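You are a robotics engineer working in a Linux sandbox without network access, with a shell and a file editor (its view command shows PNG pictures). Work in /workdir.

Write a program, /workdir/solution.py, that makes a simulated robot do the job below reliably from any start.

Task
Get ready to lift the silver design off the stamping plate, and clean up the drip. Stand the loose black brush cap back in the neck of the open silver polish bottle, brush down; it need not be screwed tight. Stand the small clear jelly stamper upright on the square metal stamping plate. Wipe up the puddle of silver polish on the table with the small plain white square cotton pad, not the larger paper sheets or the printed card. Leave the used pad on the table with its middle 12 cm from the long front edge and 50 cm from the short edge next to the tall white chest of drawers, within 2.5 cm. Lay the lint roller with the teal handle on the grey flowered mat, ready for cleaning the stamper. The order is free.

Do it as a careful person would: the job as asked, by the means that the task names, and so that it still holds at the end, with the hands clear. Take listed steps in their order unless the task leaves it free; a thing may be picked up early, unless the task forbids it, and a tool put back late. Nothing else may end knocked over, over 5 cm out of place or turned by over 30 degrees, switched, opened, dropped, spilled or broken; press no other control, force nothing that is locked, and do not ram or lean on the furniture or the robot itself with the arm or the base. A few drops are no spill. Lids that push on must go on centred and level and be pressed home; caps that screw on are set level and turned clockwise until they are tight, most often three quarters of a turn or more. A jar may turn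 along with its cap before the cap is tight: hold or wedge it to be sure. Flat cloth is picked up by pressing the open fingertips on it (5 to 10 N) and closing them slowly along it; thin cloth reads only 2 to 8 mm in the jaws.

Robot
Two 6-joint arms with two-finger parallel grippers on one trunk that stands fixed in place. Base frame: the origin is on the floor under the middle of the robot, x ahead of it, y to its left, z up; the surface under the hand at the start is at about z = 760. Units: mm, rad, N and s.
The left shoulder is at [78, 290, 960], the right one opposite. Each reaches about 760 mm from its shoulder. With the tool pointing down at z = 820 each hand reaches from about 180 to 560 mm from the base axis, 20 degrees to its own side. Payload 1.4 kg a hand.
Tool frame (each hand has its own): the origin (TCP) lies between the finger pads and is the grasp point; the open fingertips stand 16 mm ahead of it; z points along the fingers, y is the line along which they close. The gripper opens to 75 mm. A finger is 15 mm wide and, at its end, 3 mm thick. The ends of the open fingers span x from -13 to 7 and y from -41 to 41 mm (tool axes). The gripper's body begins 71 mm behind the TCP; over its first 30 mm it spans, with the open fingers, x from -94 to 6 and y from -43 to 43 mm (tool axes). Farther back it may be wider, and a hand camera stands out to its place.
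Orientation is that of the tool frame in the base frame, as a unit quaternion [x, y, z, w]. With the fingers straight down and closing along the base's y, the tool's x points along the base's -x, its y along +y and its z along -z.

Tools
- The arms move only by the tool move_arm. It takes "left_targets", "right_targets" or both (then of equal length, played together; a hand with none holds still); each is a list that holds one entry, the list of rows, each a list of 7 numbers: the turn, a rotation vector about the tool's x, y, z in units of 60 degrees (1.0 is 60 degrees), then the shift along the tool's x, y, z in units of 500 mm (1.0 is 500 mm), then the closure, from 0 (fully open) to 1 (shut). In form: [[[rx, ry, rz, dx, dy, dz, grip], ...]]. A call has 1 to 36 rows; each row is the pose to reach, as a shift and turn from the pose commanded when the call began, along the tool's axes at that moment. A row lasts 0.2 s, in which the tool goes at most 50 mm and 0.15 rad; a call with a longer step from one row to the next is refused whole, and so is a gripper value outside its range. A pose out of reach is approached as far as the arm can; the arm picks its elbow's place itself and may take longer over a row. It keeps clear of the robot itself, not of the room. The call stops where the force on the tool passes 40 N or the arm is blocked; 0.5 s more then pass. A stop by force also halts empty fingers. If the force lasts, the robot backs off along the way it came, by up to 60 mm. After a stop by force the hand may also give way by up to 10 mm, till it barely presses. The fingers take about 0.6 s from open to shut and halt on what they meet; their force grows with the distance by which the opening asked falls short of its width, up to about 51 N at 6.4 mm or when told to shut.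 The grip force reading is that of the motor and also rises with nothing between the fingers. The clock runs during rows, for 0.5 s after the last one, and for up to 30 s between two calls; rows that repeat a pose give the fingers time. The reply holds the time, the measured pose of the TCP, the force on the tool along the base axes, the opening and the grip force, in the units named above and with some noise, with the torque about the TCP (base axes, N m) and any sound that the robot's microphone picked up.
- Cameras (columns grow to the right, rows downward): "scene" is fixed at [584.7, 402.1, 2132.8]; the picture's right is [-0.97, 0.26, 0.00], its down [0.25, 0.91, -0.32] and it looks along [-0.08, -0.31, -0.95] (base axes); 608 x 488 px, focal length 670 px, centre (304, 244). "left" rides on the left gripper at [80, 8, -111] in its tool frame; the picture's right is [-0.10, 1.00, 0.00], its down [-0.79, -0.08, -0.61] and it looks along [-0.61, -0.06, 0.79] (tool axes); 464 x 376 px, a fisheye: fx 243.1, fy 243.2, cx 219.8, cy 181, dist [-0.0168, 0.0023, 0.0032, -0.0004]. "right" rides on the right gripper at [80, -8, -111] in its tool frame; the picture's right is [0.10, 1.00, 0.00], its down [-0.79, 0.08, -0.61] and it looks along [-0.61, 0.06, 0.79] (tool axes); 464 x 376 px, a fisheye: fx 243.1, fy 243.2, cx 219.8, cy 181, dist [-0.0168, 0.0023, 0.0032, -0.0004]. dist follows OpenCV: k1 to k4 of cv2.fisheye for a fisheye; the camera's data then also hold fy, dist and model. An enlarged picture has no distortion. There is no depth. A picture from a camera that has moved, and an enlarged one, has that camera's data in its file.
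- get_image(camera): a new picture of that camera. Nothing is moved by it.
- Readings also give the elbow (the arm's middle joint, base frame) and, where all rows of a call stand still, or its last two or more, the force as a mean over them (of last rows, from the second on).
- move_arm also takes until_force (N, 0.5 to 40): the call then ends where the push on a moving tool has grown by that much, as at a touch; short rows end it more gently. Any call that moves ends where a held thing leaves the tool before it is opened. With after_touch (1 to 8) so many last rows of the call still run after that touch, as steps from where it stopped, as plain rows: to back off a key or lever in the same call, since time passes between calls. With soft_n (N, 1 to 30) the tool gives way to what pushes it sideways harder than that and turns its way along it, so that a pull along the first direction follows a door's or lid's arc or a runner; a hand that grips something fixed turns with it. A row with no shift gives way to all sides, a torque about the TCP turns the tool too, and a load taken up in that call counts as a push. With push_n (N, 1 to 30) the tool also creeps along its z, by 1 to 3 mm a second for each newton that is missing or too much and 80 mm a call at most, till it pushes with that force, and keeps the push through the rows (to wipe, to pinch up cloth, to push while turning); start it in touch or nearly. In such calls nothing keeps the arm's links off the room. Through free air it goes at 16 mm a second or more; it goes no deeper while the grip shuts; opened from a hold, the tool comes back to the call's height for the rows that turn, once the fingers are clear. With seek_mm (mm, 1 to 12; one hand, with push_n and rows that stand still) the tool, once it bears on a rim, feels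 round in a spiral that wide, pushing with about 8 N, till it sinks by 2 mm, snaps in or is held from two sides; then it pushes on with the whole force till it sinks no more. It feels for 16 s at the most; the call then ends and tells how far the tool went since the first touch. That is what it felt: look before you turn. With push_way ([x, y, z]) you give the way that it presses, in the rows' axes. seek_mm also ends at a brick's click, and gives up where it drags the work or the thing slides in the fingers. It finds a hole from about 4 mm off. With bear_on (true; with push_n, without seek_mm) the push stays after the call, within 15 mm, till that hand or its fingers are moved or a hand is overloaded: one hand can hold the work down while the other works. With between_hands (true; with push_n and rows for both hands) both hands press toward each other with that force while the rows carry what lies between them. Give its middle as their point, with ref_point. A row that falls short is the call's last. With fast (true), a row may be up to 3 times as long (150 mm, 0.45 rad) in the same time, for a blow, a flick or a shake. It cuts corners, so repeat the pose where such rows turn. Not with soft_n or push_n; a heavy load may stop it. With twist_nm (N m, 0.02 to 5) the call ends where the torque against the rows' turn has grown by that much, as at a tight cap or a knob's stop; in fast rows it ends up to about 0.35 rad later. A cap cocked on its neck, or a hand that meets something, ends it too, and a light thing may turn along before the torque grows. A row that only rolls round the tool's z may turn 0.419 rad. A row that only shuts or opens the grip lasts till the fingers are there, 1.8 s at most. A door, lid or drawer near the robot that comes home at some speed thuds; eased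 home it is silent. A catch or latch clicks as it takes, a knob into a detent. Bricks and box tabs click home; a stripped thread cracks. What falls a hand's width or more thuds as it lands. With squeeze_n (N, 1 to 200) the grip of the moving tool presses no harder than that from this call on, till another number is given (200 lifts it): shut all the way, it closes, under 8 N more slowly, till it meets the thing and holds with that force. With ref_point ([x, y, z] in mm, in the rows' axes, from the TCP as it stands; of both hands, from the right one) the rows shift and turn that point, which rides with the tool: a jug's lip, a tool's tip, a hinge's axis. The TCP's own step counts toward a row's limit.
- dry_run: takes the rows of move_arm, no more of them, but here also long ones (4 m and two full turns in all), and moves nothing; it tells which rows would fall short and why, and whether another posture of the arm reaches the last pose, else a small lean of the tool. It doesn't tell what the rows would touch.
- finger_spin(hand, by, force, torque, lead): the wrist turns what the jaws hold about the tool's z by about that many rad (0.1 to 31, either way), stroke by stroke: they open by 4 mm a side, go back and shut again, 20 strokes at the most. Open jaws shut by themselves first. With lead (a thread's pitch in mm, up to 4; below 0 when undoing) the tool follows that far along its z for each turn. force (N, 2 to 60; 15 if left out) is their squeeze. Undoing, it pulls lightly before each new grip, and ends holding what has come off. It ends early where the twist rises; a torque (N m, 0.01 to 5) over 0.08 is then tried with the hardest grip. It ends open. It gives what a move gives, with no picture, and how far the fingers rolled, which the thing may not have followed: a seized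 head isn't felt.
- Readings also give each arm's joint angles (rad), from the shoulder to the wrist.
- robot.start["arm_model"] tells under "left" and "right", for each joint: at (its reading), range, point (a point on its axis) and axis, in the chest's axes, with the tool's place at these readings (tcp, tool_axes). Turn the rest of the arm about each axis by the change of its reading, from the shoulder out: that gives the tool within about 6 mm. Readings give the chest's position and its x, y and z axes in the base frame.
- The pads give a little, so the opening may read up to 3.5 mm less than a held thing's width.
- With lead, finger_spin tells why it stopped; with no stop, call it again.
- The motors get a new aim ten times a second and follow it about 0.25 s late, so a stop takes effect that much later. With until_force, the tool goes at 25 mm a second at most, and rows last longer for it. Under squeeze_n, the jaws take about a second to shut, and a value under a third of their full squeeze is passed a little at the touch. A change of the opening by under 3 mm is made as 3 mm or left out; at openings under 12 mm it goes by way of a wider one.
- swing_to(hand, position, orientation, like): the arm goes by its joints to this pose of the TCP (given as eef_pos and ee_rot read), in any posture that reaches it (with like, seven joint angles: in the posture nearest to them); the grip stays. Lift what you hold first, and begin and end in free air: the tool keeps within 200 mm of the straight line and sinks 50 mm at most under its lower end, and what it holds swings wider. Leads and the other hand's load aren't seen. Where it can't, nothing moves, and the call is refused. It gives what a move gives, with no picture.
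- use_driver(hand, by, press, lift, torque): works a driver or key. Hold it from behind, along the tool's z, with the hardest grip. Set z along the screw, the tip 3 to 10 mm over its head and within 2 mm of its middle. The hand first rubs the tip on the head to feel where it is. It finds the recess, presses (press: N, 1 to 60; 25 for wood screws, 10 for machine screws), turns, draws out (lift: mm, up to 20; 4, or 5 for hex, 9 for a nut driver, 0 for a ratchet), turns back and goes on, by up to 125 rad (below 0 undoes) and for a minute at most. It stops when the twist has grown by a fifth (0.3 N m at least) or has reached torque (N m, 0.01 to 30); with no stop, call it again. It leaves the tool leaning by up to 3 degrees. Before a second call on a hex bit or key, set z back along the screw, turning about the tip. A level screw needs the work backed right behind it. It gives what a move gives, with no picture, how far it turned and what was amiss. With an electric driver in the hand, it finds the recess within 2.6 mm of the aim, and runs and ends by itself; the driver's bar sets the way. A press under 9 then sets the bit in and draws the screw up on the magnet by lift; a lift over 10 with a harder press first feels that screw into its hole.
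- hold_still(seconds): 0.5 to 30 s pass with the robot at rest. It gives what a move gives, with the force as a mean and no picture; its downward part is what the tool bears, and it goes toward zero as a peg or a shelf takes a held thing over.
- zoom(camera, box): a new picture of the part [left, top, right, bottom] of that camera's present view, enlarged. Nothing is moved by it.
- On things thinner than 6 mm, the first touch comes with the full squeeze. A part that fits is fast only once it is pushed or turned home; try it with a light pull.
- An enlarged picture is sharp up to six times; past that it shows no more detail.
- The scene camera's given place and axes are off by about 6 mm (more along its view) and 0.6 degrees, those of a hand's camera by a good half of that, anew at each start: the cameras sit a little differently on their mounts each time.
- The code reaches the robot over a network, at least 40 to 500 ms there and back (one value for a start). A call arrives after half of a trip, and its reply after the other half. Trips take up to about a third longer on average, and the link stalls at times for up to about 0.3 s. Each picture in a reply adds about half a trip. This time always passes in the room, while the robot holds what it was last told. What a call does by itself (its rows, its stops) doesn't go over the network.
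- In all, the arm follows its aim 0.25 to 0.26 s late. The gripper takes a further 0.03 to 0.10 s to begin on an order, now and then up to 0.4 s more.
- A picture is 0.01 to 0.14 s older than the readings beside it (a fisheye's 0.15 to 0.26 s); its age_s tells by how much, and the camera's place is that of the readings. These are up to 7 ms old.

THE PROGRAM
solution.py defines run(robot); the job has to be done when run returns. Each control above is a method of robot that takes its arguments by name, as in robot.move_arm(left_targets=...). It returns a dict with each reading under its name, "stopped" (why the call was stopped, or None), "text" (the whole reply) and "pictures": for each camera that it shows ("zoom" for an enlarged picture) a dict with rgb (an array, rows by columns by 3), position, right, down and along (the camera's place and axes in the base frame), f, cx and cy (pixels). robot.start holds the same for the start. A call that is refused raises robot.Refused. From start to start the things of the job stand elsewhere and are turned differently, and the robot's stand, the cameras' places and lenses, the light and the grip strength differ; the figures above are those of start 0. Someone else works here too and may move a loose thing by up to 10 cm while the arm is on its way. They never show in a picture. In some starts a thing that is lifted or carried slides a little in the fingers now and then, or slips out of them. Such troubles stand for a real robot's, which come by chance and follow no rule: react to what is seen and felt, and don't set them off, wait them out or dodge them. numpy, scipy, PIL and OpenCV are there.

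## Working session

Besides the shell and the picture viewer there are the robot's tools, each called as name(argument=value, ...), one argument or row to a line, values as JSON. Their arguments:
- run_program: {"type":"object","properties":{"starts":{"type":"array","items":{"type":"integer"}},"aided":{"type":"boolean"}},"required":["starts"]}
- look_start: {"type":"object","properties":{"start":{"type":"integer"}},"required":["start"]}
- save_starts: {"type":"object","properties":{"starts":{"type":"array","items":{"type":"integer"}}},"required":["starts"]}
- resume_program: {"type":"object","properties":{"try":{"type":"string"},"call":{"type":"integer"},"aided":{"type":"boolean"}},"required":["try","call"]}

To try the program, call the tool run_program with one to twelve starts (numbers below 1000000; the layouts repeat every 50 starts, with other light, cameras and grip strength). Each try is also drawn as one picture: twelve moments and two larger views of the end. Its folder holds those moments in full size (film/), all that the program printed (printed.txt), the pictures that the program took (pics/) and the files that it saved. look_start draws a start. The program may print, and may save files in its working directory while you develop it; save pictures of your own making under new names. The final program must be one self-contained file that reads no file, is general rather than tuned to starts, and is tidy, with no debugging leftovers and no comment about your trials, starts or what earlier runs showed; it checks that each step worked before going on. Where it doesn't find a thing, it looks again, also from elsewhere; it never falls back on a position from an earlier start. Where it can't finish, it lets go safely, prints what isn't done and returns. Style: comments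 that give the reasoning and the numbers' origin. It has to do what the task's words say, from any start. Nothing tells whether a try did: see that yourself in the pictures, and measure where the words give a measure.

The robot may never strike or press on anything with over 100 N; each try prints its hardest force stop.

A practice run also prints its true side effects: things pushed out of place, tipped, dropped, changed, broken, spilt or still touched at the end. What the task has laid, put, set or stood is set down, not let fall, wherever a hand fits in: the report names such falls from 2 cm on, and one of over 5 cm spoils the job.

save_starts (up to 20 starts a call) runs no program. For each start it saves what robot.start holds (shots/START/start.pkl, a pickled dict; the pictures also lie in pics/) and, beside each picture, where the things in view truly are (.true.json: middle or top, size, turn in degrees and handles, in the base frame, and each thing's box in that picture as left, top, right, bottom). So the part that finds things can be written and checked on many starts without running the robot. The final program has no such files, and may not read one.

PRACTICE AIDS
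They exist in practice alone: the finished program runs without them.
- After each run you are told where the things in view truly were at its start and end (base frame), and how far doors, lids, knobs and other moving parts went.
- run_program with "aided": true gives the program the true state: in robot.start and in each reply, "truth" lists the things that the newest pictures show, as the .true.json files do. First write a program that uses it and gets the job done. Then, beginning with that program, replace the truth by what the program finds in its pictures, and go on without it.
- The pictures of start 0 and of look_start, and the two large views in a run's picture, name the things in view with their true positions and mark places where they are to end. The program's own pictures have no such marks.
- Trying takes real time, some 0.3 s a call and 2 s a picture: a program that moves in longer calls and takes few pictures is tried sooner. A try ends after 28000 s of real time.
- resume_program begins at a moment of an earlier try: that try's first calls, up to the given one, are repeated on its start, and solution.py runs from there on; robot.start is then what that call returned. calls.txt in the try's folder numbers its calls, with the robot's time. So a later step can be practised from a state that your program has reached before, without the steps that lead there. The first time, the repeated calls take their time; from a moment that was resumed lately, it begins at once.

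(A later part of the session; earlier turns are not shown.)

View /workdir/v/a.png

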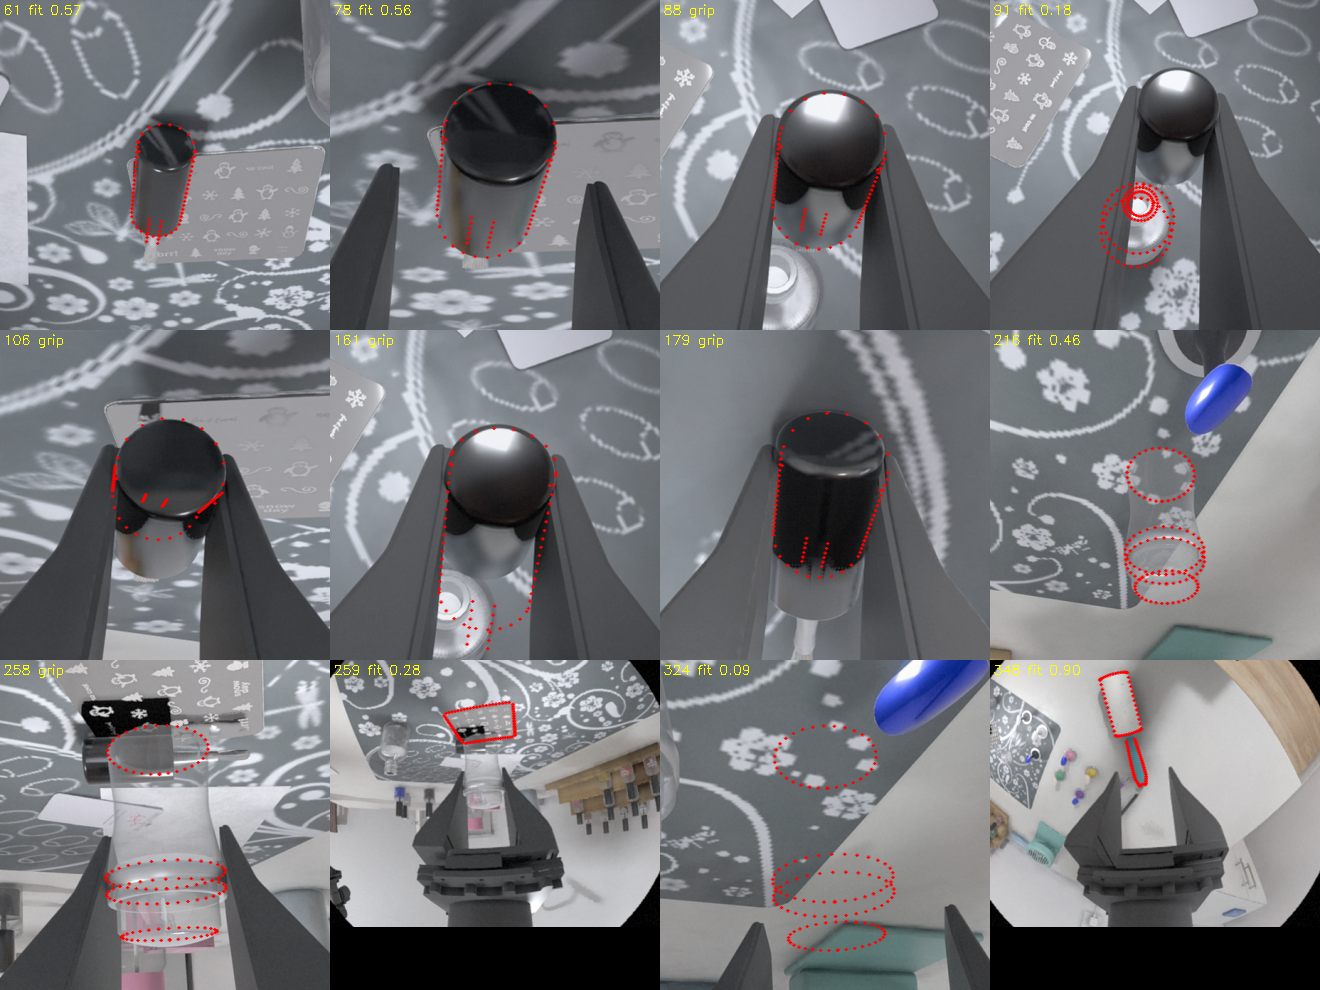

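```bash
cd /workdir && python ov.py 400 3 027_start1:358,371,425,438,457,470,edge 027_start8:edge; cut -c1-200 runs/027_start1/log.txt | sed -n '150,200p' | grep -v fit | head -30
```

```text
[578]   glide [ -4.3 -39.8   0. ] 5 [-291.  -143.5   22.3] F [3.1, 6.7, 9.9]
[582]   glide [ -2.1 -39.9   0. ] 5 [-302.  -182.8   22. ] F [2.2, 7.0, 10.2]
[586]   glide [  2.  -39.9   0. ] 5 [-312.1 -223.5   22.4] F [1.5, 6.1, 10.0]
[590]   glide [  9.8 -38.8   0. ] 5 [-318.4 -261.5   21.7] F [2.6, 6.5, 10.1]
[594]   glide [ 20.2 -19.    0. ] 5 [-320.6 -284.9   20.6] F [-2.9, 3.6, 7.1]
[598]   glide [23.6  6.6  0. ] 5 [-316.2 -286.5   18.2] F [-5.0, 0.9, 8.6]
[602]   glide [22.3  9.7  0. ] 5 [-306.4 -286.2   19.5] F [-6.3, -1.4, 8.0]
[606]   glide [12.6 11.8  0. ] 5 [-294.4 -282.9   19.9] F [-6.3, -1.4, 9.0]
[610]   glide [-0.1  8.4  0. ] 5 [-291.  -279.9   19.2] F [-4.3, -3.3, 9.2]
[614]   glide [-3.1  7.3  0. ] 5 [-290.5 -278.8   19.4] F [-0.8, -5.3, 9.1]
[618]   glide [-2.2  7.1  0. ] 5 [-288.8 -271.6   20. ] F [-2.5, -5.7, 9.9]
[622]   glide [-5.8 -0.4  0. ] 5 [-288.5 -271.5   20.4] F [1.5, -3.5, 8.2]
[626]   glide [-7.1 -1.3  0. ] 5 [-288.3 -271.1   19.2] F [2.1, -3.3, 7.5]
[630]   glide [-6.5 -1.1  0. ] 5 [-289.2 -271.3   19. ] F [2.6, -4.7, 7.2]
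[634]   glide [-6.5 -1.2  0. ] 5 [-289.3 -271.6   18.6] F [2.3, -3.5, 8.1]
[638]   glide [-7.  -1.3  0. ] 5 [-289.3 -271.5   18.1] F [3.2, -3.5, 8.6]
[642]   glide [-6.2 -1.2  0. ] 5 [-290.1 -271.5   18.4] F [3.8, -3.3, 8.0]
[646]   glide [-6.5 -0.8  0. ] 5 [-291.1 -272.    19.1] F [5.0, -2.5, 8.1]
[650]   glide [-6.3 -1.3  0. ] 5 [-291.4 -271.6   19.4] F [4.2, -2.3, 8.8]
[654]   glide [-6.  -0.9  0. ] 5 [-292.7 -271.3   19.9] F [4.9, -2.8, 6.9]
[663] Could not wipe up the puddle this time: the pad does not follow the fingers
[678] SURVEY open bottle [-92.3  -9.5] | plate [-7.8 12.4 36.8] | brush cap [-11.4 -15.4  24.4] | stamper [-23.8 122.6] | lint roller [ 6.2 75.9 37.9] | cotton pad [-291.1 -271.9   14.6] stands 3 pudd
[678] PADSLIDE right cost 0.2 [[ 336.3   77.4    5. ]
 [ 343.5  152.     0.2]
 [ 303.5 -219.9    5. ]]
[689]   settle 1.9/2.5 z 802 [-1.5 -0.5 -1. ] F [-0.3, 1.2, -1.9]
[693]   settle 0.8/2.5 z 786 [-0.6 -0.3 -0.5] F [-0.3, 1.3, 1.7]
[695]   pressed [-1.4 -0.9  1.4]
[696]   glide [ 3.8 39.8  0. ] 5 [-290.3 -242.4   18.1] F [-1.7, -4.0, 7.2]
```

View /workdir/v/a.png

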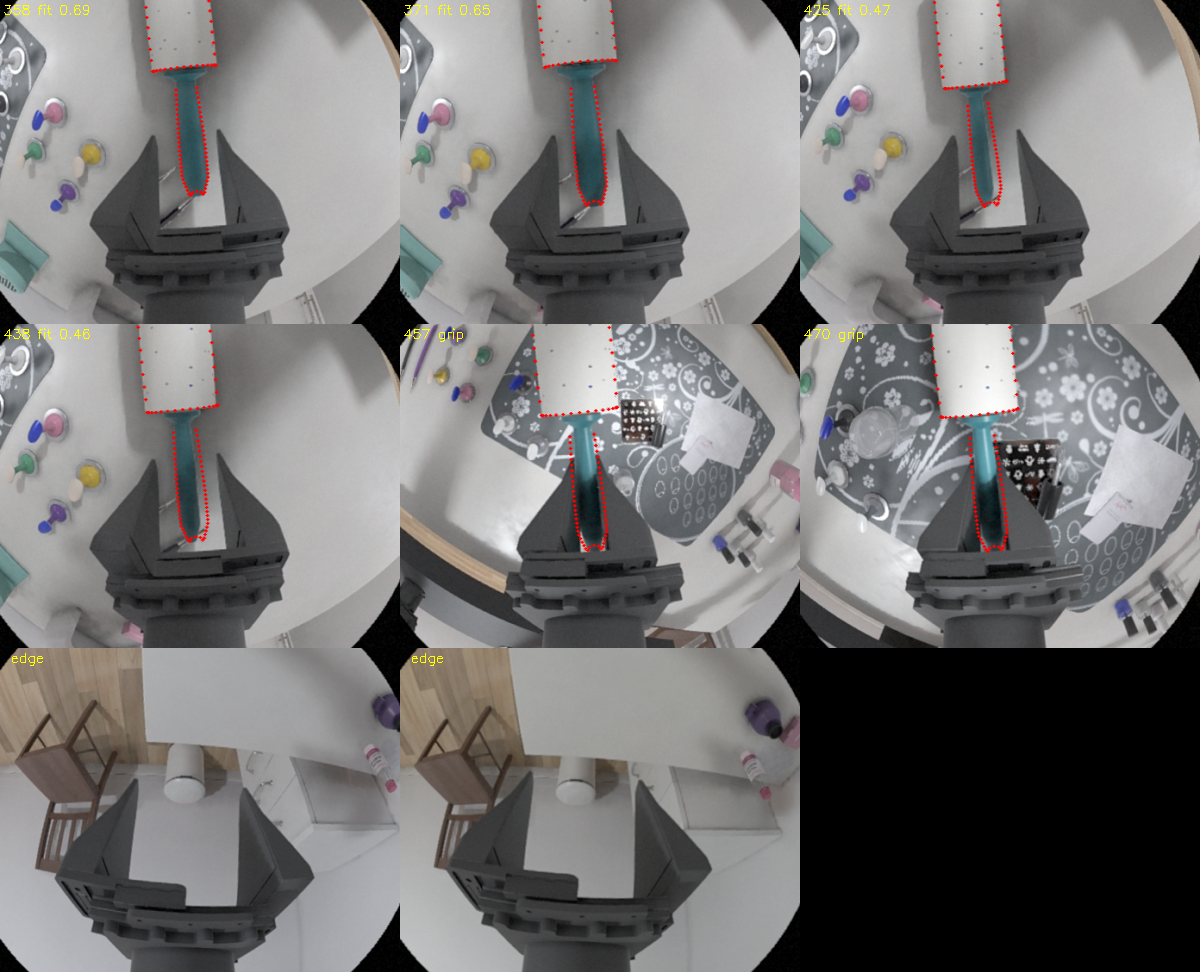

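```bash
cd /workdir && cut -c1-210 runs/027_start8/log.txt | grep -v "glide" | head -90; python - <<'E'
import dev,numpy as np
np.set_printoptions(precision=3,suppress=True,linewidth=200)
C=dev.calls('027_start1')
for n in list(range(383,390)):
    k,a,r=C[n]
    if k=='move_arm': print(n,len(a['left_targets'][0]),{x:y for x,y in a.items() if 'targ' not in x},r['left_eef_pos'],r['left_width'],r['left_grip_force'],r['left_contact_force'],r['text'][-160:] if r['stopped'] else '')
for n in range(311,324):
    k,a,r=C[n]
    if k=='move_arm': print(n,len(a['left_targets'][0]),r['left_eef_pos'],np.array(r['left_joint angles']),r['left_contact_force'],np.array(a['left_targets'][0][-1])[3:6]*500)
E
```

```text
[57] SURVEY open bottle [-66.3  76.7] | plate [-8.9 11.8 36.8] | brush cap [-20.5 -20.3  25.1] | stamper [103.2  59.4] | lint roller [-282.6  287.1   38.8] | cotton pad [-247.7 -151.     8.2] stands 3 puddles [
[57] ERRAND the brush cap left cost 0.7 lean at place 46 grip [-14.1   0.4 779.6] goal [-304.2 -655.7   57.2] 72
[61]    fit the brush cap moved [ 0.  -0.2] [0.] score 0.37 reach 12 camz 869
[70]   settle 1.3/3 z 810 [ 1.3  0.2 -0. ] F [3.3, -3.5, -0.5]
[71]    fit the brush cap moved [ 0.2 -0.2] [0.4] score 0.40 reach 4 camz 836
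[83]   settle 1.6/1.5 z 790 [-1.3  0.8  0. ] F [-2.3, 2.3, -1.2]
[84]    fit the brush cap moved [-0.4 -0.3] [-0.7] score 0.43 reach 2 camz 817
[90]   settle 0.6/1 z 780 [-0.3  0.4 -0.4] F [-5.1, 5.1, 1.3]
[91]   jaws 0 15.3
[96]   travelled, height 101 w 14.8
[97]    grip slip [-0.5 -0.9  0.4] 27.1 q 0.47 w 14.8
[102]   travelled, height 84 w 14.8
[114]   settle 21.0/2 z 790 [-16.5  11.8  -5.1] F [-1.1, 0.3, 3.6]
[115]    grip slip [ 4.2  0.6 -1.5] 1.7 q 0.34 w 14.8
[121]   settle 4.6/1.5 z 784 [ 3.2 -1.1  3.2] F [-4.9, 4.8, 0.0]
[127]   settle 5.0/2 z 780 [ 2.6 -1.   4.2] F [-2.6, 1.7, 2.2]
[128]   jaws 28.0 27.9
[129]   jaws 28.0 27.9
[133] Could not stand the brush cap in the bottle this time: the brush cap has turned in the fingers
[148] SURVEY open bottle [-48.6  70.6] | plate [27.4  2.3 39.8] | brush cap [ 11.  -24.4  26.1] | stamper [120.7  59.3] | lint roller [-282.6  287.1   38.8] | cotton pad [-247.7 -151.     8.2] stands 3 puddles 
[148] ERRAND the brush cap right cost 0.8 lean at place 50 grip [-13.    0.4 780. ] goal [ 654.8 -242.6   57.2] 156
[152]    fit the brush cap moved [1.9 0.6] [0.7] score 0.60 reach 12 camz 886
[164]   settle 3.4/3 z 810 [-2.2 -1.2 -2.3] F [-2.4, -0.7, -0.7]
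[165]    fit the brush cap moved [-2. -1.] [0.] score 0.53 reach 4 camz 842
[177]   settle 1.4/1.5 z 790 [-0.7 -0.2 -1.2] F [3.9, 1.9, -1.7]
[178]    fit the brush cap moved [-0.4 -0.4] [-0.4] score 0.48 reach 2 camz 823
[184]   settle 0.9/1 z 780 [0.5 0.6 0.3] F [-0.5, -1.5, 1.9]
[185]   jaws 0 15.0
[190]   travelled, height 20 w 14.8
[191]    grip slip [-1.9  0.4 -0.3] 26.0 q 0.42 w 14.8
[196]   travelled, height 23 w 14.8
[208]   settle 19.5/2 z 789 [-15.9  -8.9  -6.9] F [-0.8, -1.1, 1.3]
[209]    grip slip [0.6 0.2 0.7] -0.9 q 0.53 w 15.1
[215]   settle 2.2/1.5 z 784 [1.4 1.  1.4] F [3.7, 2.6, -2.8]
[221]   settle 6.4/2 z 780 [2.6 1.7 5.6] F [-3.5, -1.4, 2.0]
[222]   jaws 28.0 27.9
[223]   jaws 28.0 27.9
[227] Could not stand the brush cap in the bottle this time: the brush cap has turned in the fingers
[242] SURVEY open bottle [-40.6  75.3] | plate [41.  11.2 42.4] | brush cap [ 31.2 -14.2  27.1] | stamper [129.9  67. ] | lint roller [-282.6  287.1   38.8] | cotton pad [-247.7 -151.     8.2] stands 3 puddles 
[242] ERRAND the stamper left cost 1.4 lean at place 50 grip [  0.   0. 801.] goal [  41.    11.2 -760. ] -53
[246]    fit the stamper moved [-0.9  0.4] [] score 0.42 reach 12 camz 884
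[249]   settle 0.8/3 z 831 [0.5 0.4 0.6] F [-7.9, 2.8, 1.4]
[250]    fit the stamper moved [ 0.1 -0.1] [] score 0.40 reach 4 camz 845
[253]   settle 1.3/1.5 z 811 [-0.6  0.4 -1.1] F [-6.7, 3.2, 1.5]
[254]    fit the stamper moved [0. 0.] [] score 0.36 reach 2 camz 824
[263]   settle 1.0/1 z 801 [ 0.3 -0.1 -1. ] F [3.3, -0.4, -1.2]
[264]   jaws 0 32.1
[269]   travelled, height 21 w 32.1
[270]    grip slip [-2.3  0.1  0.4] -3.2 q 0.29 w 32.1
[271]    fit the plate moved [-0.9  1.7] [-1.4] score 0.33 reach 6 camz 837
[283]   settle 2.4/2 z 810 [ 0.7 -0.2  2.3] F [-1.9, 0.2, 0.3]
[284]    grip slip [-2.5 -0.1  0.8] -3.0 q 0.30 w 32.1
[290]   settle 0.6/1.5 z 803 [0.6 0.  0.1] F [-6.4, 1.1, 1.0]
[296]   settle 2.4/2 z 799 [ 1.8 -0.6  1.5] F [3.8, -1.2, -1.2]
[297]   jaws 50.0 50.1
[298]   jaws 50.0 50.1
[317] SURVEY open bottle [-40.6  75.3] | plate [41.  11.1 42.6] | brush cap [ 31.1 -15.9  22.2] | stamper [41.4 13.4] | lint roller [-282.6  287.1   38.8] | cotton pad [-247.7 -151.     8.2] stands 3 puddles [4
[317] ERRAND the lint roller left cost 1.3 lean at place 20 grip [-42.   0. 783.] goal [ -54.3  -50.2 -760. ] -75
[320]    no locate at [212.9 261.3 851.5]
[321]    fit the lint roller moved [0.8 6.8] [-0.1] score 0.57 reach 12 camz 931
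[324]    no locate at [223.5 267.1 812.6]
[324]   settle 0.9/3 z 813 [-0.6  0.6 -0.4] F [-0.3, -0.4, 1.9]
[325]    fit the lint roller moved [-1.2  0.4] [-0.6] score 0.45 reach 4 camz 892
[328]    no locate at [224.  267.3 791.8]
[331]    no locate at [225.8 266.6 792.9]
[334]    no locate at [227.3 266.6 791.8]
[334]   settle 1.3/1.5 z 793 [-0.2  0.3 -1.2] F [-2.6, 0.3, 0.5]
[335]    fit the lint roller moved [2.  1.6] [0.6] score 0.16 reach 2 camz 871
[336]   jaws 44.0 44.1
[340] Could not lay the lint roller on the mat this time: the lint roller is not where it was
[355] SURVEY open bottle [-40.6  75.3] | plate [41.  11.1 42.6] | brush cap [ 31.1 -15.8  21.9] | stamper [41.4 13.4] | lint roller [-282.6  287.2   38.8] | cotton pad [-247.7 -151.     8.2] stands 3 puddles [4
[355] ERRAND the lint roller left cost 1.3 lean at place 20 grip [-42.   0. 783.] goal [ -54.3  -50.2 -760. ] -75
[358]    no locate at [212.4 262.2 853.5]
[359]    fit the lint roller moved [0.6 5.4] [-0.1] score 0.58 reach 12 camz 932
[362]    no locate at [222.9 268.  812.9]
[362]   settle 2.9/3 z 813 [-1.   2.7 -0.1] F [0.2, -0.4, 0.8]
[363]    fit the lint roller moved [0.5 2.5] [-0.3] score 0.44 reach 4 camz 892
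[366]    no locate at [229.5 268.8 792.3]
[369]    no locate at [229.7 267.6 793.4]
[369]   settle 1.0/1.5 z 793 [0.6 0.7 0.4] F [1.7, 0.5, -1.2]
[370]    fit the lint roller moved [-0.2 -1.5] [0.4] score 0.22 reach 2 camz 872
[371]   jaws 44.0 44.1
[375] Could not lay the lint roller on the mat this time: the lint roller is not where it was
[390] SURVEY open bottle [-40.6  75.3] | plate [41.  11.1 42.6] | brush cap [ 31.1 -15.8  21.9] | stamper [41.4 13.4] | lint roller [-282.6  287.1   38.8] | cotton pad [-247.7 -151.     8.2] stands 3 puddles [4
[391]   edge [ 323.6 -250.   760. ] [-1.  0.  0.] None
[391]   edge [ 323.6 -520.   760. ] [-1.  0.  0.] (array([ 127.6, -510.5,  760. ]), array([-1., -0.,  0.]))
[394]   edge [ 162.6 -500.   760. ] [ 0. -1.  0.] (array([ 162.8, -766.8,  760. ]), array([ 0., -1.,  0.]))
[395] PAD GOAL error [  0.9 -13.5]
[395] PADSLIDE right cost 0.1 [[ 293.3  -44.8    5. ]
 [ 291.4   36.     0.2]
384 3 {'squeeze_n': 40} [421.4, 414.9, 789.2] 19.6 32.4 [-0.5, -0.3, 0.2] 
385 2 {} [424.4, 416.0, 794.8] 19.6 32.8 [-1.6, -1.4, -4.1] 
386 15 {} [418.1, 411.4, 830.9] 0.0 41.9 [-1.8, -0.4, -1.2] axes: [[1.0, 0.0, 0.0], [0.0, 1.0, 0.0], [0.0, 0.0, 1.0]]
stopped in row 5 (left hand): the held thing left the tool; the commanded pose is now the measured one
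387 5 {} [420.8, 416.1, 804.7] 0.0 41.3 [-6.3, -3.2, 3.6] 
388 2 {} [420.5, 414.2, 805.2] 0.0 41.6 [5.8, 3.5, 0.9] 
389 3 {} [418.7, 413.5, 806.1] 44.2 0.0 [2.8, 1.9, 0.0] 
312 7 [613.7, 237.8, 819.1] [0.204 0.977 0.    1.086 0.618 2.032 0.606] [-2.4, 0.0, 1.3] [23.505 -5.272 43.89 ]
315 2 [615.6, 239.6, 817.0] [0.201 0.99  0.    1.072 0.621 2.032 0.606] [-1.3, -1.4, -0.2] [-1.327  1.082  1.245]
318 2 [616.2, 238.4, 818.7] [0.204 0.988 0.    1.068 0.623 2.037 0.604] [0.2, 0.0, -0.6] [ -8.342  -5.246 -10.617]
321 2 [614.6, 237.4, 816.0] [0.206 0.986 0.    1.082 0.613 2.033 0.6  ] [-1.2, 0.6, -1.2] [ 4.505 -1.304 -0.616]
```

```bash
cd /workdir && python ov.py 300 4 027_start8:61,84,97,191,270,321,325,335; cat > t22.py <<'E'
from data import *
class R: pass
for run in sys.argv[1:]:
  C=dev.calls(run);r=R();r.start=dev.reply(run,0,C)
  for side in ('left','right'):
    a=Arm(r,side);rows=[]
    for n,(k,kw,rep) in enumerate(C):
        if k!='move_arm' or side+'_targets' not in kw:
            if side+'_eef_pos' in rep: a.reply=rep
            continue
        T=np.array(kw[side+'_targets'][0]);p0,R0=a.aim;now0=a.inverse(*a.reading())[0];aim0=a.inverse(p0,R0)[0]
        P=p0+T[:,3:6]@R0.T*500;Rs=R0@spin(T[:,:3]*np.pi/3);a.aim=(P[-1],Rs[-1]);a.reply=rep
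        Q=a.inverse(P,Rs)[0];now=a.inverse(*a.reading())[0]
        wig=len(T)>=6 and np.abs(Q[-1]-Q[-2]+0.014*.2*np.array([1,1,-1,1.5,1.5,1.5])).max()<1e-3
        if wig or rep['stopped']: a.aim=a.reading();continue
        if len(T)<=4 and 'push_n' not in kw and np.abs(Q[-1]-aim0).max()>1e-4: rows.append(np.r_[n,(now-now0)*1e3,(Q[-1]-now)*1e3,(Q[-1]-now0)*1e3])
    rows=np.array(rows);print(run,side,len(rows))
    for j in range(6):
        d,lag,ask=rows[:,1+j],rows[:,7+j],rows[:,13+j];up,dn=(d>1.5)&(d<25),(d<-1.5)&(d>-25);st=np.abs(d)<.6
        f=lambda k:np.percentile(lag[k],[10,50,90]).round(1) if k.sum() else ''
        print('  joint',j,'lag moving +',f(up),up.sum(),' -',f(dn),dn.sum(),' stuck',f(st),st.sum())
E
python t22.py 027_start1 027_start8
```

```text
027_start1 left 88
  joint 0 lag moving + [-2.8  2.5  4.5] 21  - [-5.5 -2.8  3.4] 26  stuck [-3.1 -0.3  3.2] 16
  joint 1 lag moving + [ 6.9 14.2 27.9] 22  - [-28.3 -19.1 -10.3] 29  stuck [-22.8 -14.4 -10. ] 11
  joint 2 lag moving + [-7.5  7.1 22.6] 35  - [-15.1  -3.2  13.2] 35  stuck [19.3 19.3 19.3] 1
  joint 3 lag moving + [-6.1  3.9 16.5] 21  - [-10.   -2.1   5.5] 34  stuck [-1.1  1.8  7. ] 5
  joint 4 lag moving + [-1.5  6.1 11.1] 27  - [-7.1 -0.6  6.4] 33  stuck [-0.3  7.3 12. ] 10
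  joint 5 lag moving + [-1.1  3.3  4.9] 23  - [-7.7 -3.4  2.1] 25  stuck [-8.3 -1.8  0.2] 17
027_start1 right 55
  joint 0 lag moving + [-1.3  3.   5.6] 16  - [-2.9 -1.5  1.1] 12  stuck [-1.7 -0.1  3.1] 13
  joint 1 lag moving + [ 8.6 19.9 26.6] 17  - [-25.9 -16.8  -6.1] 10  stuck [-16.1  -0.   18.6] 6
  joint 2 lag moving + [-7.4  5.3  9.1] 16  - [-12.3  -7.1  10.6] 24  stuck [-5.   1.5  8.1] 2
  joint 3 lag moving + [-9.9  2.3  5.2] 11  - [-14.   -1.9   8. ] 21  stuck  0
  joint 4 lag moving + [-0.4  4.3  8.1] 22  - [-5.7 -2.3  2.6] 11  stuck [-5.1 -1.7  4.5] 8
  joint 5 lag moving + [-0.3  3.2  6.1] 21  - [-4.3 -3.3  3.1] 11  stuck [-6.1  0.4  6.8] 14
027_start8 left 67
  joint 0 lag moving + [-1.8  2.2  5.4] 21  - [-9.8 -2.9  3.5] 18  stuck [-5.9 -0.1  2. ] 14
  joint 1 lag moving + [ 9.  16.4 34. ] 19  - [-26.7 -11.2  18.7] 21  stuck [-12.3  -3.1  27.1] 4
  joint 2 lag moving + [-0.9  6.6 16.7] 23  - [-10.   -2.   17.1] 24  stuck [-0.6 10.6 33.4] 3
  joint 3 lag moving + [-16.3  -1.1   6.7] 17  - [-16.3  -2.3   6.6] 26  stuck [-12.9  -5.3   2.3] 2
  joint 4 lag moving + [-5.4  1.4  5.4] 20  - [-10.4  -6.4  -1.1] 21  stuck [-9.5 -2.1  1.3] 8
  joint 5 lag moving + [-5.1  0.   5.6] 24  - [-10.6  -3.9   6.9] 24  stuck [-11.7  -3.4   0.6] 4
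027_start8 right 20
  joint 0 lag moving + [-1.4  0.1  1.3] 5  - [-4.9 -2.6 -0.4] 4  stuck [0.2 1.  3.3] 4
  joint 1 lag moving + [-0.8  6.9  9.6] 5  - [-28.2 -14.1  74.4] 6  stuck [-24.9 -20.4 -17.7] 4
  joint 2 lag moving + [-15.8   2.5   5.4] 9  - [-7.3 -1.6  2.7] 9  stuck  0
  joint 3 lag moving + [-2.6 -0.1  7.5] 4  - [-9.3  0.3 15.6] 8  stuck  0
  joint 4 lag moving + [-0.1  1.9  7. ] 6  - [-4.8 -4.4 -0. ] 7  stuck [-0.2  0.5  5.7] 6
  joint 5 lag moving + [-7.9 -1.9  3. ] 5  - [-9.5 -7.7 -5.2] 5  stuck [-5.1 -4.  -2.8] 2
```

View /workdir/v/a.png

```text
The path /workdir/v/a.png does not exist. Please provide a valid path.
```

```bash
cd /workdir && python ov.py 300 4 027_start8:61,84,97,191,270,321,325,335
```

```text
(no output)
```

View /workdir/v/a.png

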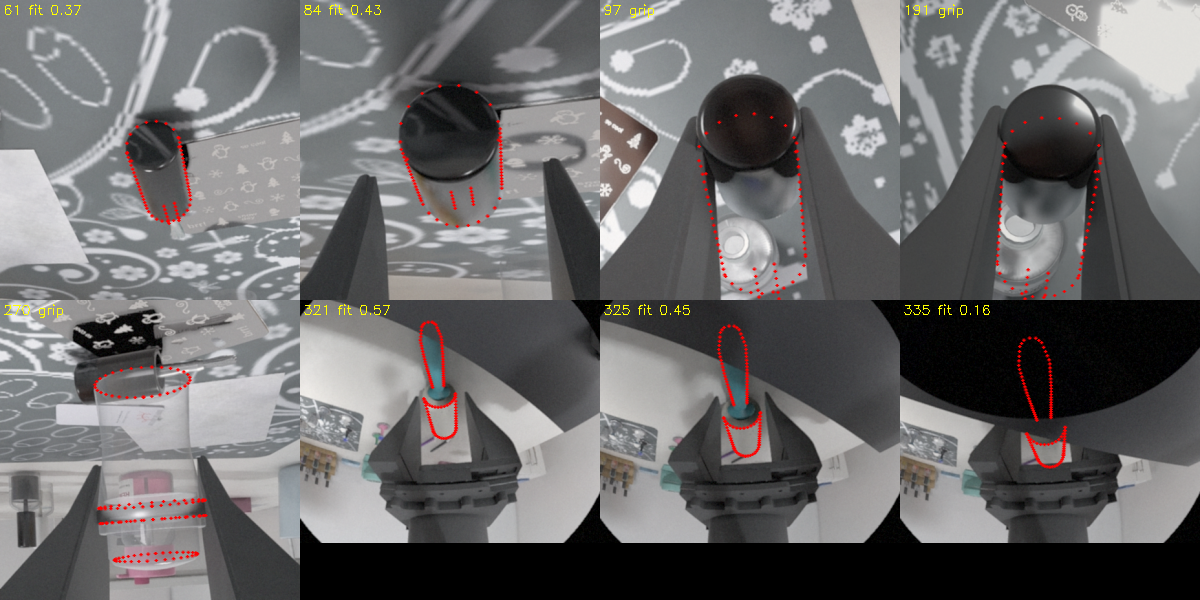

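```bash
cd /workdir && cat > t23.py <<'E'
from data import *
V={s:View(start(s)['pictures']['scene']) for s in range(30)}
xs=sorted(V,key=lambda s:V[s].C[0]);print([(s,V[s].C.round().tolist()) for s in xs[:3]+xs[-3:]])
ims=[]
for s in xs[:2]+xs[-2:]:
    v=V[s];P=grid(np.array([60.,0,880]),(240,520),2.);im=bright(v.sample(P),.55).copy()
    for x in (100,150,200): cv2.line(im,(0,(x+180)//2),(12,(x+180)//2),(255,0,0))
    for y in range(-500,501,100): cv2.line(im,((y+520)//2,230),((y+520)//2,240),(255,0,0))
    ims.append(label(im,f'{s} {v.C.round()}'))
save('v/a.png',tile(ims,2))
E
python t23.py
```

```text
[(28, [132.0, 124.0, 1779.0]), (13, [298.0, 253.0, 2172.0]), (11, [358.0, 293.0, 1888.0]), (14, [693.0, -221.0, 1756.0]), (12, [710.0, 410.0, 2098.0]), (21, [711.0, 54.0, 1776.0])]
```

View /workdir/v/a.png

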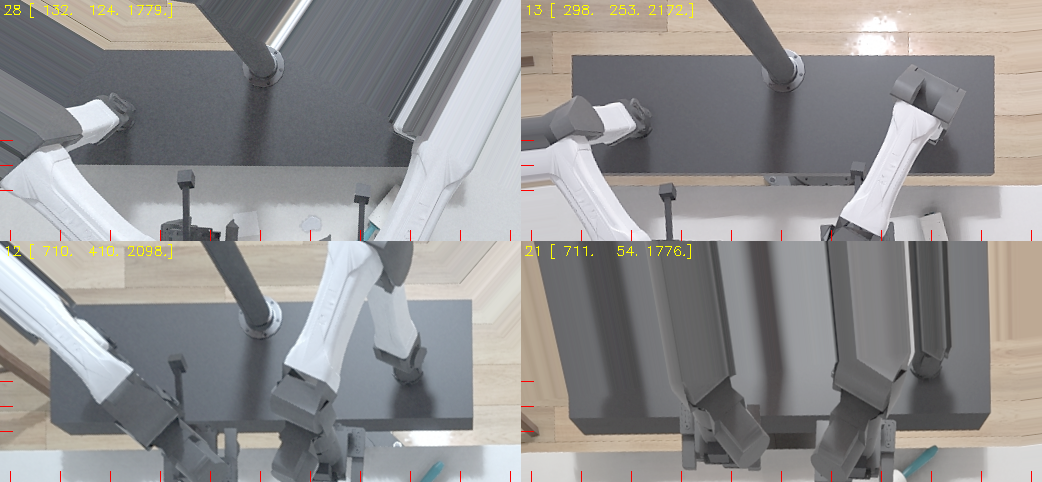

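```bash
cd /workdir && cat > t24.py <<'E'
from data import *
np.set_printoptions(precision=1,suppress=True,linewidth=200,formatter={'float':lambda x:f'{x:6.1f}'})
class R: pass
run,side,n0,n1=sys.argv[1],sys.argv[2],int(sys.argv[3]),int(sys.argv[4])
C=dev.calls(run);r=R();r.start=dev.reply(run,0,C);a=Arm(r,side)
for n,(k,kw,rep) in enumerate(C[:n1]):
    now0=a.inverse(*a.reading())[0]
    if k!='move_arm' or side+'_targets' not in kw:
        if side+'_eef_pos' in rep:
            a.reply=rep
            if n>=n0 and k=='hold_still': print(n,'    creep',(a.inverse(*a.reading())[0]-now0)*1e3)
        continue
    T=np.array(kw[side+'_targets'][0]);p0,R0=a.aim;aim0=a.inverse(p0,R0)[0]
    P=p0+T[:,3:6]@R0.T*500;Rs=R0@spin(T[:,:3]*np.pi/3);a.aim=(P[-1],Rs[-1]);a.reply=rep
    Q=a.inverse(P,Rs)[0];now=a.inverse(*a.reading())[0]
    wig=len(T)>=6 and np.abs(Q[-1]-Q[-2]+0.014*.2*np.array([1,1,-1,1.5,1.5,1.5])).max()<1e-3
    if n>=n0: print(n,f'{len(T):2d} moved',(now-now0)*1e3,' lag',(Q[-1]-now)*1e3,'WIG' if wig else '',np.array(rep[side+'_contact_force']))
    if wig or rep['stopped']: a.aim=a.reading()
E
python t24.py 027_start1 left 212 252;python t24.py 027_start1 left 307 324; cat > t25.py <<'E'
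from data import *
ims=[]
for a in sys.argv[1:]:
    run,ns=a.split(':');V=tag(dev.views(run,M),'wideplan')
    for n in ns.split(','):
        v=V[int(n)];ims.append(label(cv2.resize(bright(v.rgb,.9)[20:500,100:800],None,fx=.85,fy=.85,interpolation=cv2.INTER_AREA),v.extra['n']))
save('v/a.png',tile(ims,2))
E
grep SURVEY runs/027_start1/log.txt | sed 's/.*stands/stands/' | cut -c1-170; python t25.py 027_start1:7,8 027_start8:6,7
```

```text
213 24 moved [1428.2  968.6 -693.2 -747.8  467.7  603.4]  lag [  -1.3    2.1   -3.1    7.5   -4.4    0.6] WIG [  -5.1    0.8    0.8]
214     creep [   1.5   -1.2    0.9    1.0    0.7    1.5]
217  7 moved [  -6.2   97.2  -13.9  -67.2   -0.6    1.0]  lag [  -7.4   12.3  -11.7   -8.2  -10.6  -12.0]  [  -5.6    0.4    1.0]
218     creep [  -0.4    2.9   -2.1    1.0   -0.9    0.2]
220  2 moved [  -6.5    6.8  -14.1    4.9   -6.5  -10.1]  lag [  -3.7   10.1  -15.6   -1.5   -6.9   -5.9]  [  -3.8   -0.1    1.2]
221     creep [   0.0    0.0    0.0    0.0    0.0    0.0]
223  2 moved [   5.8   -2.0    4.7  -12.5    2.4    1.2]  lag [   1.8  -10.5  -17.9    4.7    4.9    4.2]  [  -3.1    1.7   -1.3]
224     creep [  -0.1    0.7   -2.1    1.4   -0.0   -0.1]
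227  4 moved [   3.6   49.6  -12.7  -26.6    1.4    1.2]  lag [   3.3   10.9  -17.0   -8.9    5.2    2.2]  [   2.6   -1.2   -0.3]
228     creep [   1.0   -1.0    1.9   -7.1    0.6   -0.7]
230  2 moved [  -4.1    5.4   -7.6    2.8   -3.6    1.0]  lag [  -2.4    8.7  -13.2    0.9   -0.4   -0.4]  [ -11.3    2.7    0.3]
231     creep [  -1.1    1.3   -3.7    1.9   -0.5   -1.1]
233  2 moved [  -2.0    0.1   -4.4    1.5   -0.8    2.1]  lag [  -4.5  -14.4   -2.9   -4.6    0.8   -1.3]  [   4.9   -1.5   -0.3]
234     creep [  -0.2    0.0    0.4   -0.5   -0.1   -0.2]
236  2 moved [   1.0   -5.4   16.0   -7.5    1.6    1.4]  lag [  -1.9  -13.1   -8.9    1.1    6.8    0.8]  [  11.8   -2.3   -1.9]
237     creep [   0.4    0.2    0.8   -0.8    0.2    0.4]
240  3 moved [  -0.1    8.7   15.8  -14.8    1.0   -3.1]  lag [  -1.7   15.5   -8.5  -12.0    8.8   -2.7]  [  -3.5    1.6    1.1]
241     creep [   0.3    5.5   -3.5    2.3    0.3   -0.8]
243  2 moved [  -1.2    1.8   -2.4   -7.8   -3.0    0.1]  lag [  -0.1    9.2  -15.0   -6.4    1.8   -0.5]  [ -10.2    2.3    1.5]
244     creep [   0.6   -1.3    2.4   -2.8    0.9   -0.1]
246  2 moved [   0.7    0.8   -3.0   -5.2    0.7   -2.7]  lag [  -1.6    8.7  -19.1    4.6    6.9    1.7]  [  -7.5    1.7   -0.3]
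247     creep [  -0.0    0.1   -1.1    1.0   -0.0   -0.0]
249  2 moved [   2.1    0.8   -2.7    3.4    1.3    4.2]  lag [  -2.3    0.6  -15.1    3.9    8.2    1.8]  [  -7.7    1.8   -0.2]
250     creep [  -0.6    0.2   -1.3    0.7   -0.3   -0.6]
308 24 moved [1432.7  989.2 -748.2 -715.4  463.9  608.1]  lag [  -0.6    7.6    6.4   -1.6    4.4    1.6] WIG [   2.1   -1.4    1.0]
309     creep [   0.0    0.1    0.3   -0.3    0.0    0.0]
312  7 moved [  -1.3   89.4   17.8  -87.8   -0.2    2.0]  lag [  -4.1   14.0  -14.2   -5.5    3.6   -4.0]  [  -2.4    0.0    1.3]
313     creep [   0.0    0.0    0.0    0.0    0.0    0.0]
315  2 moved [  -3.5   11.0  -12.0    1.0    1.4    0.8]  lag [  -3.2    9.4  -13.8    0.2    5.5   -7.3]  [  -1.3   -1.4   -0.2]
316     creep [  -0.2    0.0    0.4   -0.5   -0.1   -0.2]
318  2 moved [   3.9    0.3   -6.1    3.9    5.9   -2.1]  lag [   0.9  -14.0   -9.1   -6.1   -1.3   -7.6]  [   0.2    0.0   -0.6]
319     creep [   0.2    0.1   -0.3    0.2    0.1    0.2]
321  2 moved [   1.2   -1.0   11.5   -7.4   -3.8   -1.7]  lag [   3.5  -17.4   -6.0   -3.2   -6.0   -7.8]  [  -1.2    0.6   -1.2]
322     creep [   0.1    0.5   -1.3    0.9    0.1    0.1]
stands 3 puddles [1199] scores  bottle 0.61/0.29 capped 0.43/0.43 plate 0.99/0.39 cap 0.82/0.38 stamper 0.49/0.40 roller 1.00/0.35 pad 1.25/0.67 stand 0.85/0.85
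stands 3 puddles [1204] scores  bottle 0.61/0.29 capped 0.43/0.42 plate 0.93/0.40 cap 0.77/0.36 stamper 0.49/0.41 roller 1.00/0.35 pad 1.26/0.67 stand 0.85/0.85
stands 3 puddles [1202] scores  bottle 0.61/0.31 capped 0.44/0.43 plate 0.91/0.40 cap 0.79/0.35 stamper 0.47/0.42 roller 1.00/0.35 pad 1.26/0.66 stand 0.86/0.85
stands 3 puddles [1212] scores  bottle 0.61/0.30 capped 0.44/0.43 plate 0.94/0.39 cap 0.76/0.32 stamper 0.47/0.42 roller 1.00/0.35 pad 1.25/0.67 stand 0.86/0.84
stands 3 puddles [1207] scores  bottle 0.61/0.31 capped 0.45/0.43 plate 0.91/0.37 cap 0.79/0.37 stamper 0.42/0.41 roller 1.00/0.35 pad 1.25/0.66 stand 0.85/0.85
stands 3 puddles [1197] scores  bottle 0.61/0.30 capped 0.44/0.42 plate 0.92/0.38 cap 0.78/0.36 stamper 0.41/0.41 roller 0.77/0.34 pad 1.26/0.63 stand 0.86/0.84
stands 3 puddles [1119] scores  bottle 0.58/0.29 capped 0.44/0.42 plate 0.91/0.39 cap 0.75/0.45 stamper 0.43/0.40 roller 0.76/0.36 pad 1.26/0.64 stand 0.85/0.84
stands 3 puddles [310] scores  bottle 0.54/0.30 capped 0.43/0.42 plate 0.91/0.38 cap 0.76/0.42 stamper 0.43/0.40 roller 0.76/0.37 pad 1.06/0.64 stand 0.85/0.84
stands 3 puddles [240] scores  bottle 0.54/0.29 capped 0.43/0.42 plate 0.91/0.38 cap 0.77/0.44 stamper 0.42/0.40 roller 0.76/0.36 pad 1.05/0.64 stand 0.85/0.84
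stands 3 puddles [245] scores  bottle 0.54/0.30 capped 0.43/0.41 plate 0.97/0.37 cap 0.73/0.41 stamper 0.43/0.39 roller 0.74/0.36 pad 1.05/0.63 stand 0.83/0.81
stands 3 puddles [241] scores  bottle 0.54/0.29 capped 0.43/0.41 plate 0.95/0.40 cap 0.75/0.43 stamper 0.41/0.39 roller 0.74/0.36 pad 1.06/0.63 stand 0.84/0.82
stands 3 puddles [248] scores  bottle 0.54/0.29 capped 0.43/0.41 plate 0.94/0.39 cap 0.73/0.43 stamper 0.41/0.39 roller 0.74/0.36 pad 1.04/0.63 stand 0.84/0.82
stands 2 puddles [242] scores  bottle 0.53/0.30 capped 0.40/0.38 plate 1.00/0.38 cap 0.75/0.36 stamper 0.46/0.41 roller 0.70/0.24 pad 1.05/0.62 stand 0.83/0.71
stands 2 puddles [248] scores  bottle 0.53/0.30 capped 0.41/0.38 plate 0.99/0.38 cap 0.75/0.34 stamper 0.46/0.40 roller 0.70/0.25 pad 1.05/0.61 stand 0.83/0.71
stands 2 puddles [240] scores  bottle 0.53/0.30 capped 0.41/0.39 plate 1.01/0.38 cap 0.77/0.33 stamper 0.46/0.40 roller 0.70/0.24 pad 1.06/0.62 stand 0.84/0.71
```

View /workdir/v/a.png

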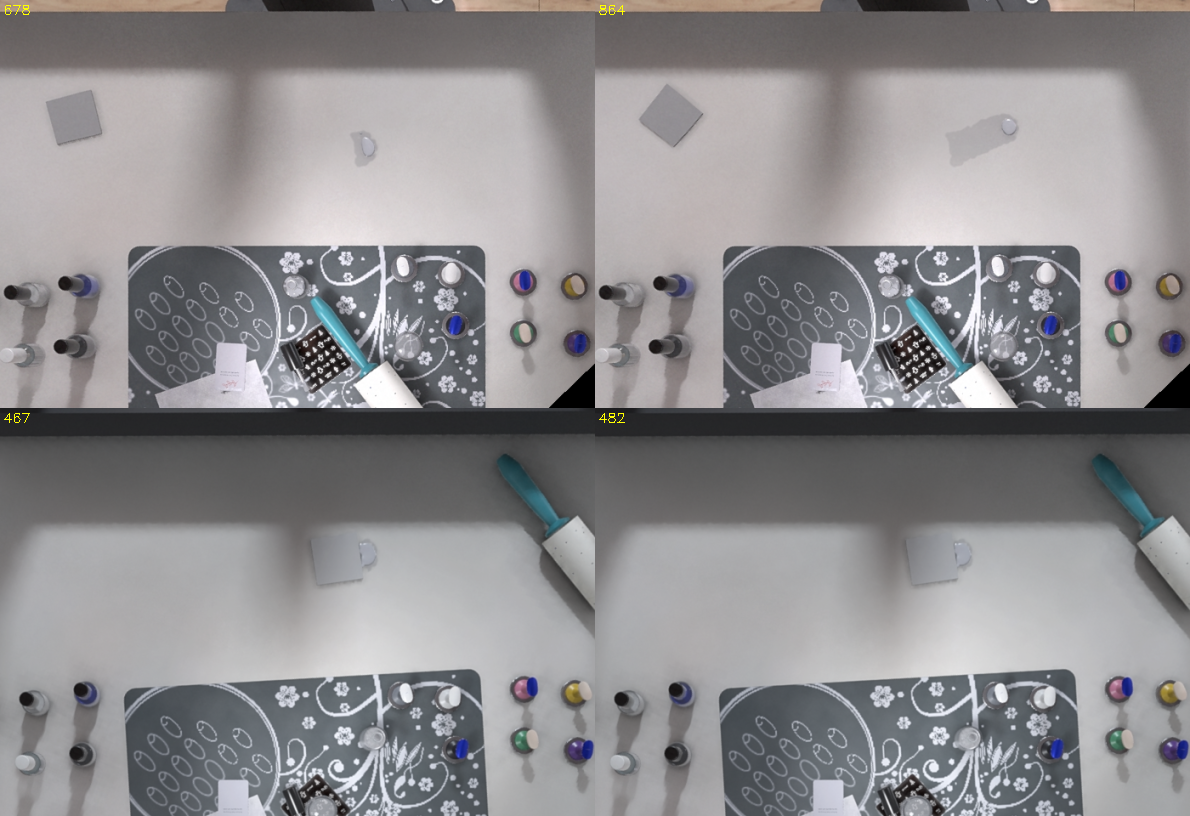

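```bash
cd /workdir && cat > exp5.py <<'E'
import os,devrun,dev;from devrun import M,log,ST
globals().update({k:v for k,v in M.__dict__.items() if not k.startswith('__') and k not in('run','print')})
def begin(robot):
    robot=ST['r']=dev.Rec(robot);j=Job.__new__(Job);j.robot=robot;j.arms=[Arm(robot,s) for s in ('right','left')];a=j.arms[0]
    a.swing([a.aside(300,470,.6)]);a.find_fingers()
    for b in j.arms: b.park()
    j.mat=Mat(SceneCamera(robot));j.calibrate(a);j.survey=j.bottle=j.pad_goal=j.puddle=None;j.look();return j,a
def run(robot):
    s=int(os.getcwd().split('start')[-1]);j,a=begin(robot);c=j.mat.centre;S=j.survey
    P=S.puddles()[0].mean(0)[:2];goal=P+[0,-130]
    def measure(t):
        p,R=a.pose();a.shift(p+30*UP,R);a.swing([a.solve(p+130*UP,R)[0]]);a.park()
        mid=at_height(P+[0,-30],760);pl=Plan(j.mat.scene.cover(corners(mid,(80,150)),.4),mid,(80,150),.5);dev.keep('m'+t,pl.view)
        x=PAD.find(pl,3)[0][0];S.places[PAD]=x;return x
    def new(op=24,push=4):
        e=PadSlide([a],S,[(*goal,5)]);e.OPENING,e.PUSH=op,push;a.swing([a.aside(300,400,.5),a.solve(*e.over(130))[0]],opening=op);e.press();return e
    def go(e,to,step): a.glide(at_height(to-a.pose()[0][:2],0),e.R,step,push_n=e.PUSH)
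    def snap(t): dev.keep('w'+t,a.enlarged(np.array([a.pose()[0]-15*UP]),90));log(t,a.width(),a.pose()[0]-at_height(P,760),a.reply['right_contact_force'])
    def pinch():
        e=new(40,7)
        for op in (34,28,22,16,10,5,0): a.play([a.aim]*2,op,push_n=7)
        snap('pinched');e.release();a.locate();snap('lifted');return e
    def lay(e,at):
        e.x=np.r_[at,0];a.swing([a.solve(*e.over(35))[0]]);a.locate();a.settle(*e.over(12),2,2);a.shift(*e.over(7));a.play([a.aim]*8,push_n=2);e.pressing=True;snap('laid')
    def wait(t,f):
        for _ in range(int(t/7)): a.play([a.aim]*33,push_n=f)
    def bead():
        j.look();L=j.survey.puddles();return L[0].mean(0)[:2] if L else P
    measure('0');v=VARIANT[s];print(v)
    if v=='dab':
        e=pinch();lay(e,P);a.play([a.aim]*3,16,push_n=2);a.play([a.aim]*3,28,push_n=2);a.play([a.aim]*3,38,push_n=2);e.release();measure('1');j.robot.hold_still(seconds=30);measure('2')
        e=new();wait(14,4);go(e,goal,3);e.release();measure('3')
    if v=='held':
        e=pinch();lay(e,P);e.PUSH=4;wait(7,4)
        for d in ((0,30),(0,-40),(20,-30),(20,40),(-20,40),(-20,-40),(0,0)): go(e,P+d,5)
        snap('wiped');e.release();lay(e,goal);a.play([a.aim]*3,30,push_n=2);e.release();measure('1')
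    if v=='fast':
        e=new();go(e,P-[0,65],5);go(e,P+[0,6],20);e.release();measure('1');j.robot.hold_still(seconds=30);measure('2');e=new();go(e,goal,3);e.release();measure('3')
    if v=='light':
        e=new(24,1);go(e,P-[0,62],5);go(e,P+[0,30],.25);snap('end');go(e,goal,5);e.release();measure('1')
    if v=='hard':
        e=new(24,12);go(e,P-[0,62],5);go(e,P+[0,30],1);snap('end');go(e,goal,5);e.release();measure('1')
    if v=='slide+dab':
        e=new();go(e,P-[0,62],5);go(e,P+[0,10],.5);go(e,goal,5);e.release();measure('1');b=bead()
        e=pinch();lay(e,b);wait(14,2);a.play([a.aim]*3,28,push_n=2);a.play([a.aim]*3,38,push_n=2);e.release();measure('2');e=new();go(e,goal,3);e.release();measure('3')
VARIANT={1:'dab',4:'held',6:'fast',9:'light',13:'hard',19:'slide+dab'}
E
printf "import sys; sys.path.insert(0,'/workdir')\nfrom exp5 import run\n" > solution.py; python -c "import exp5"; rm -f log.txt
```

```text
(no output)
```

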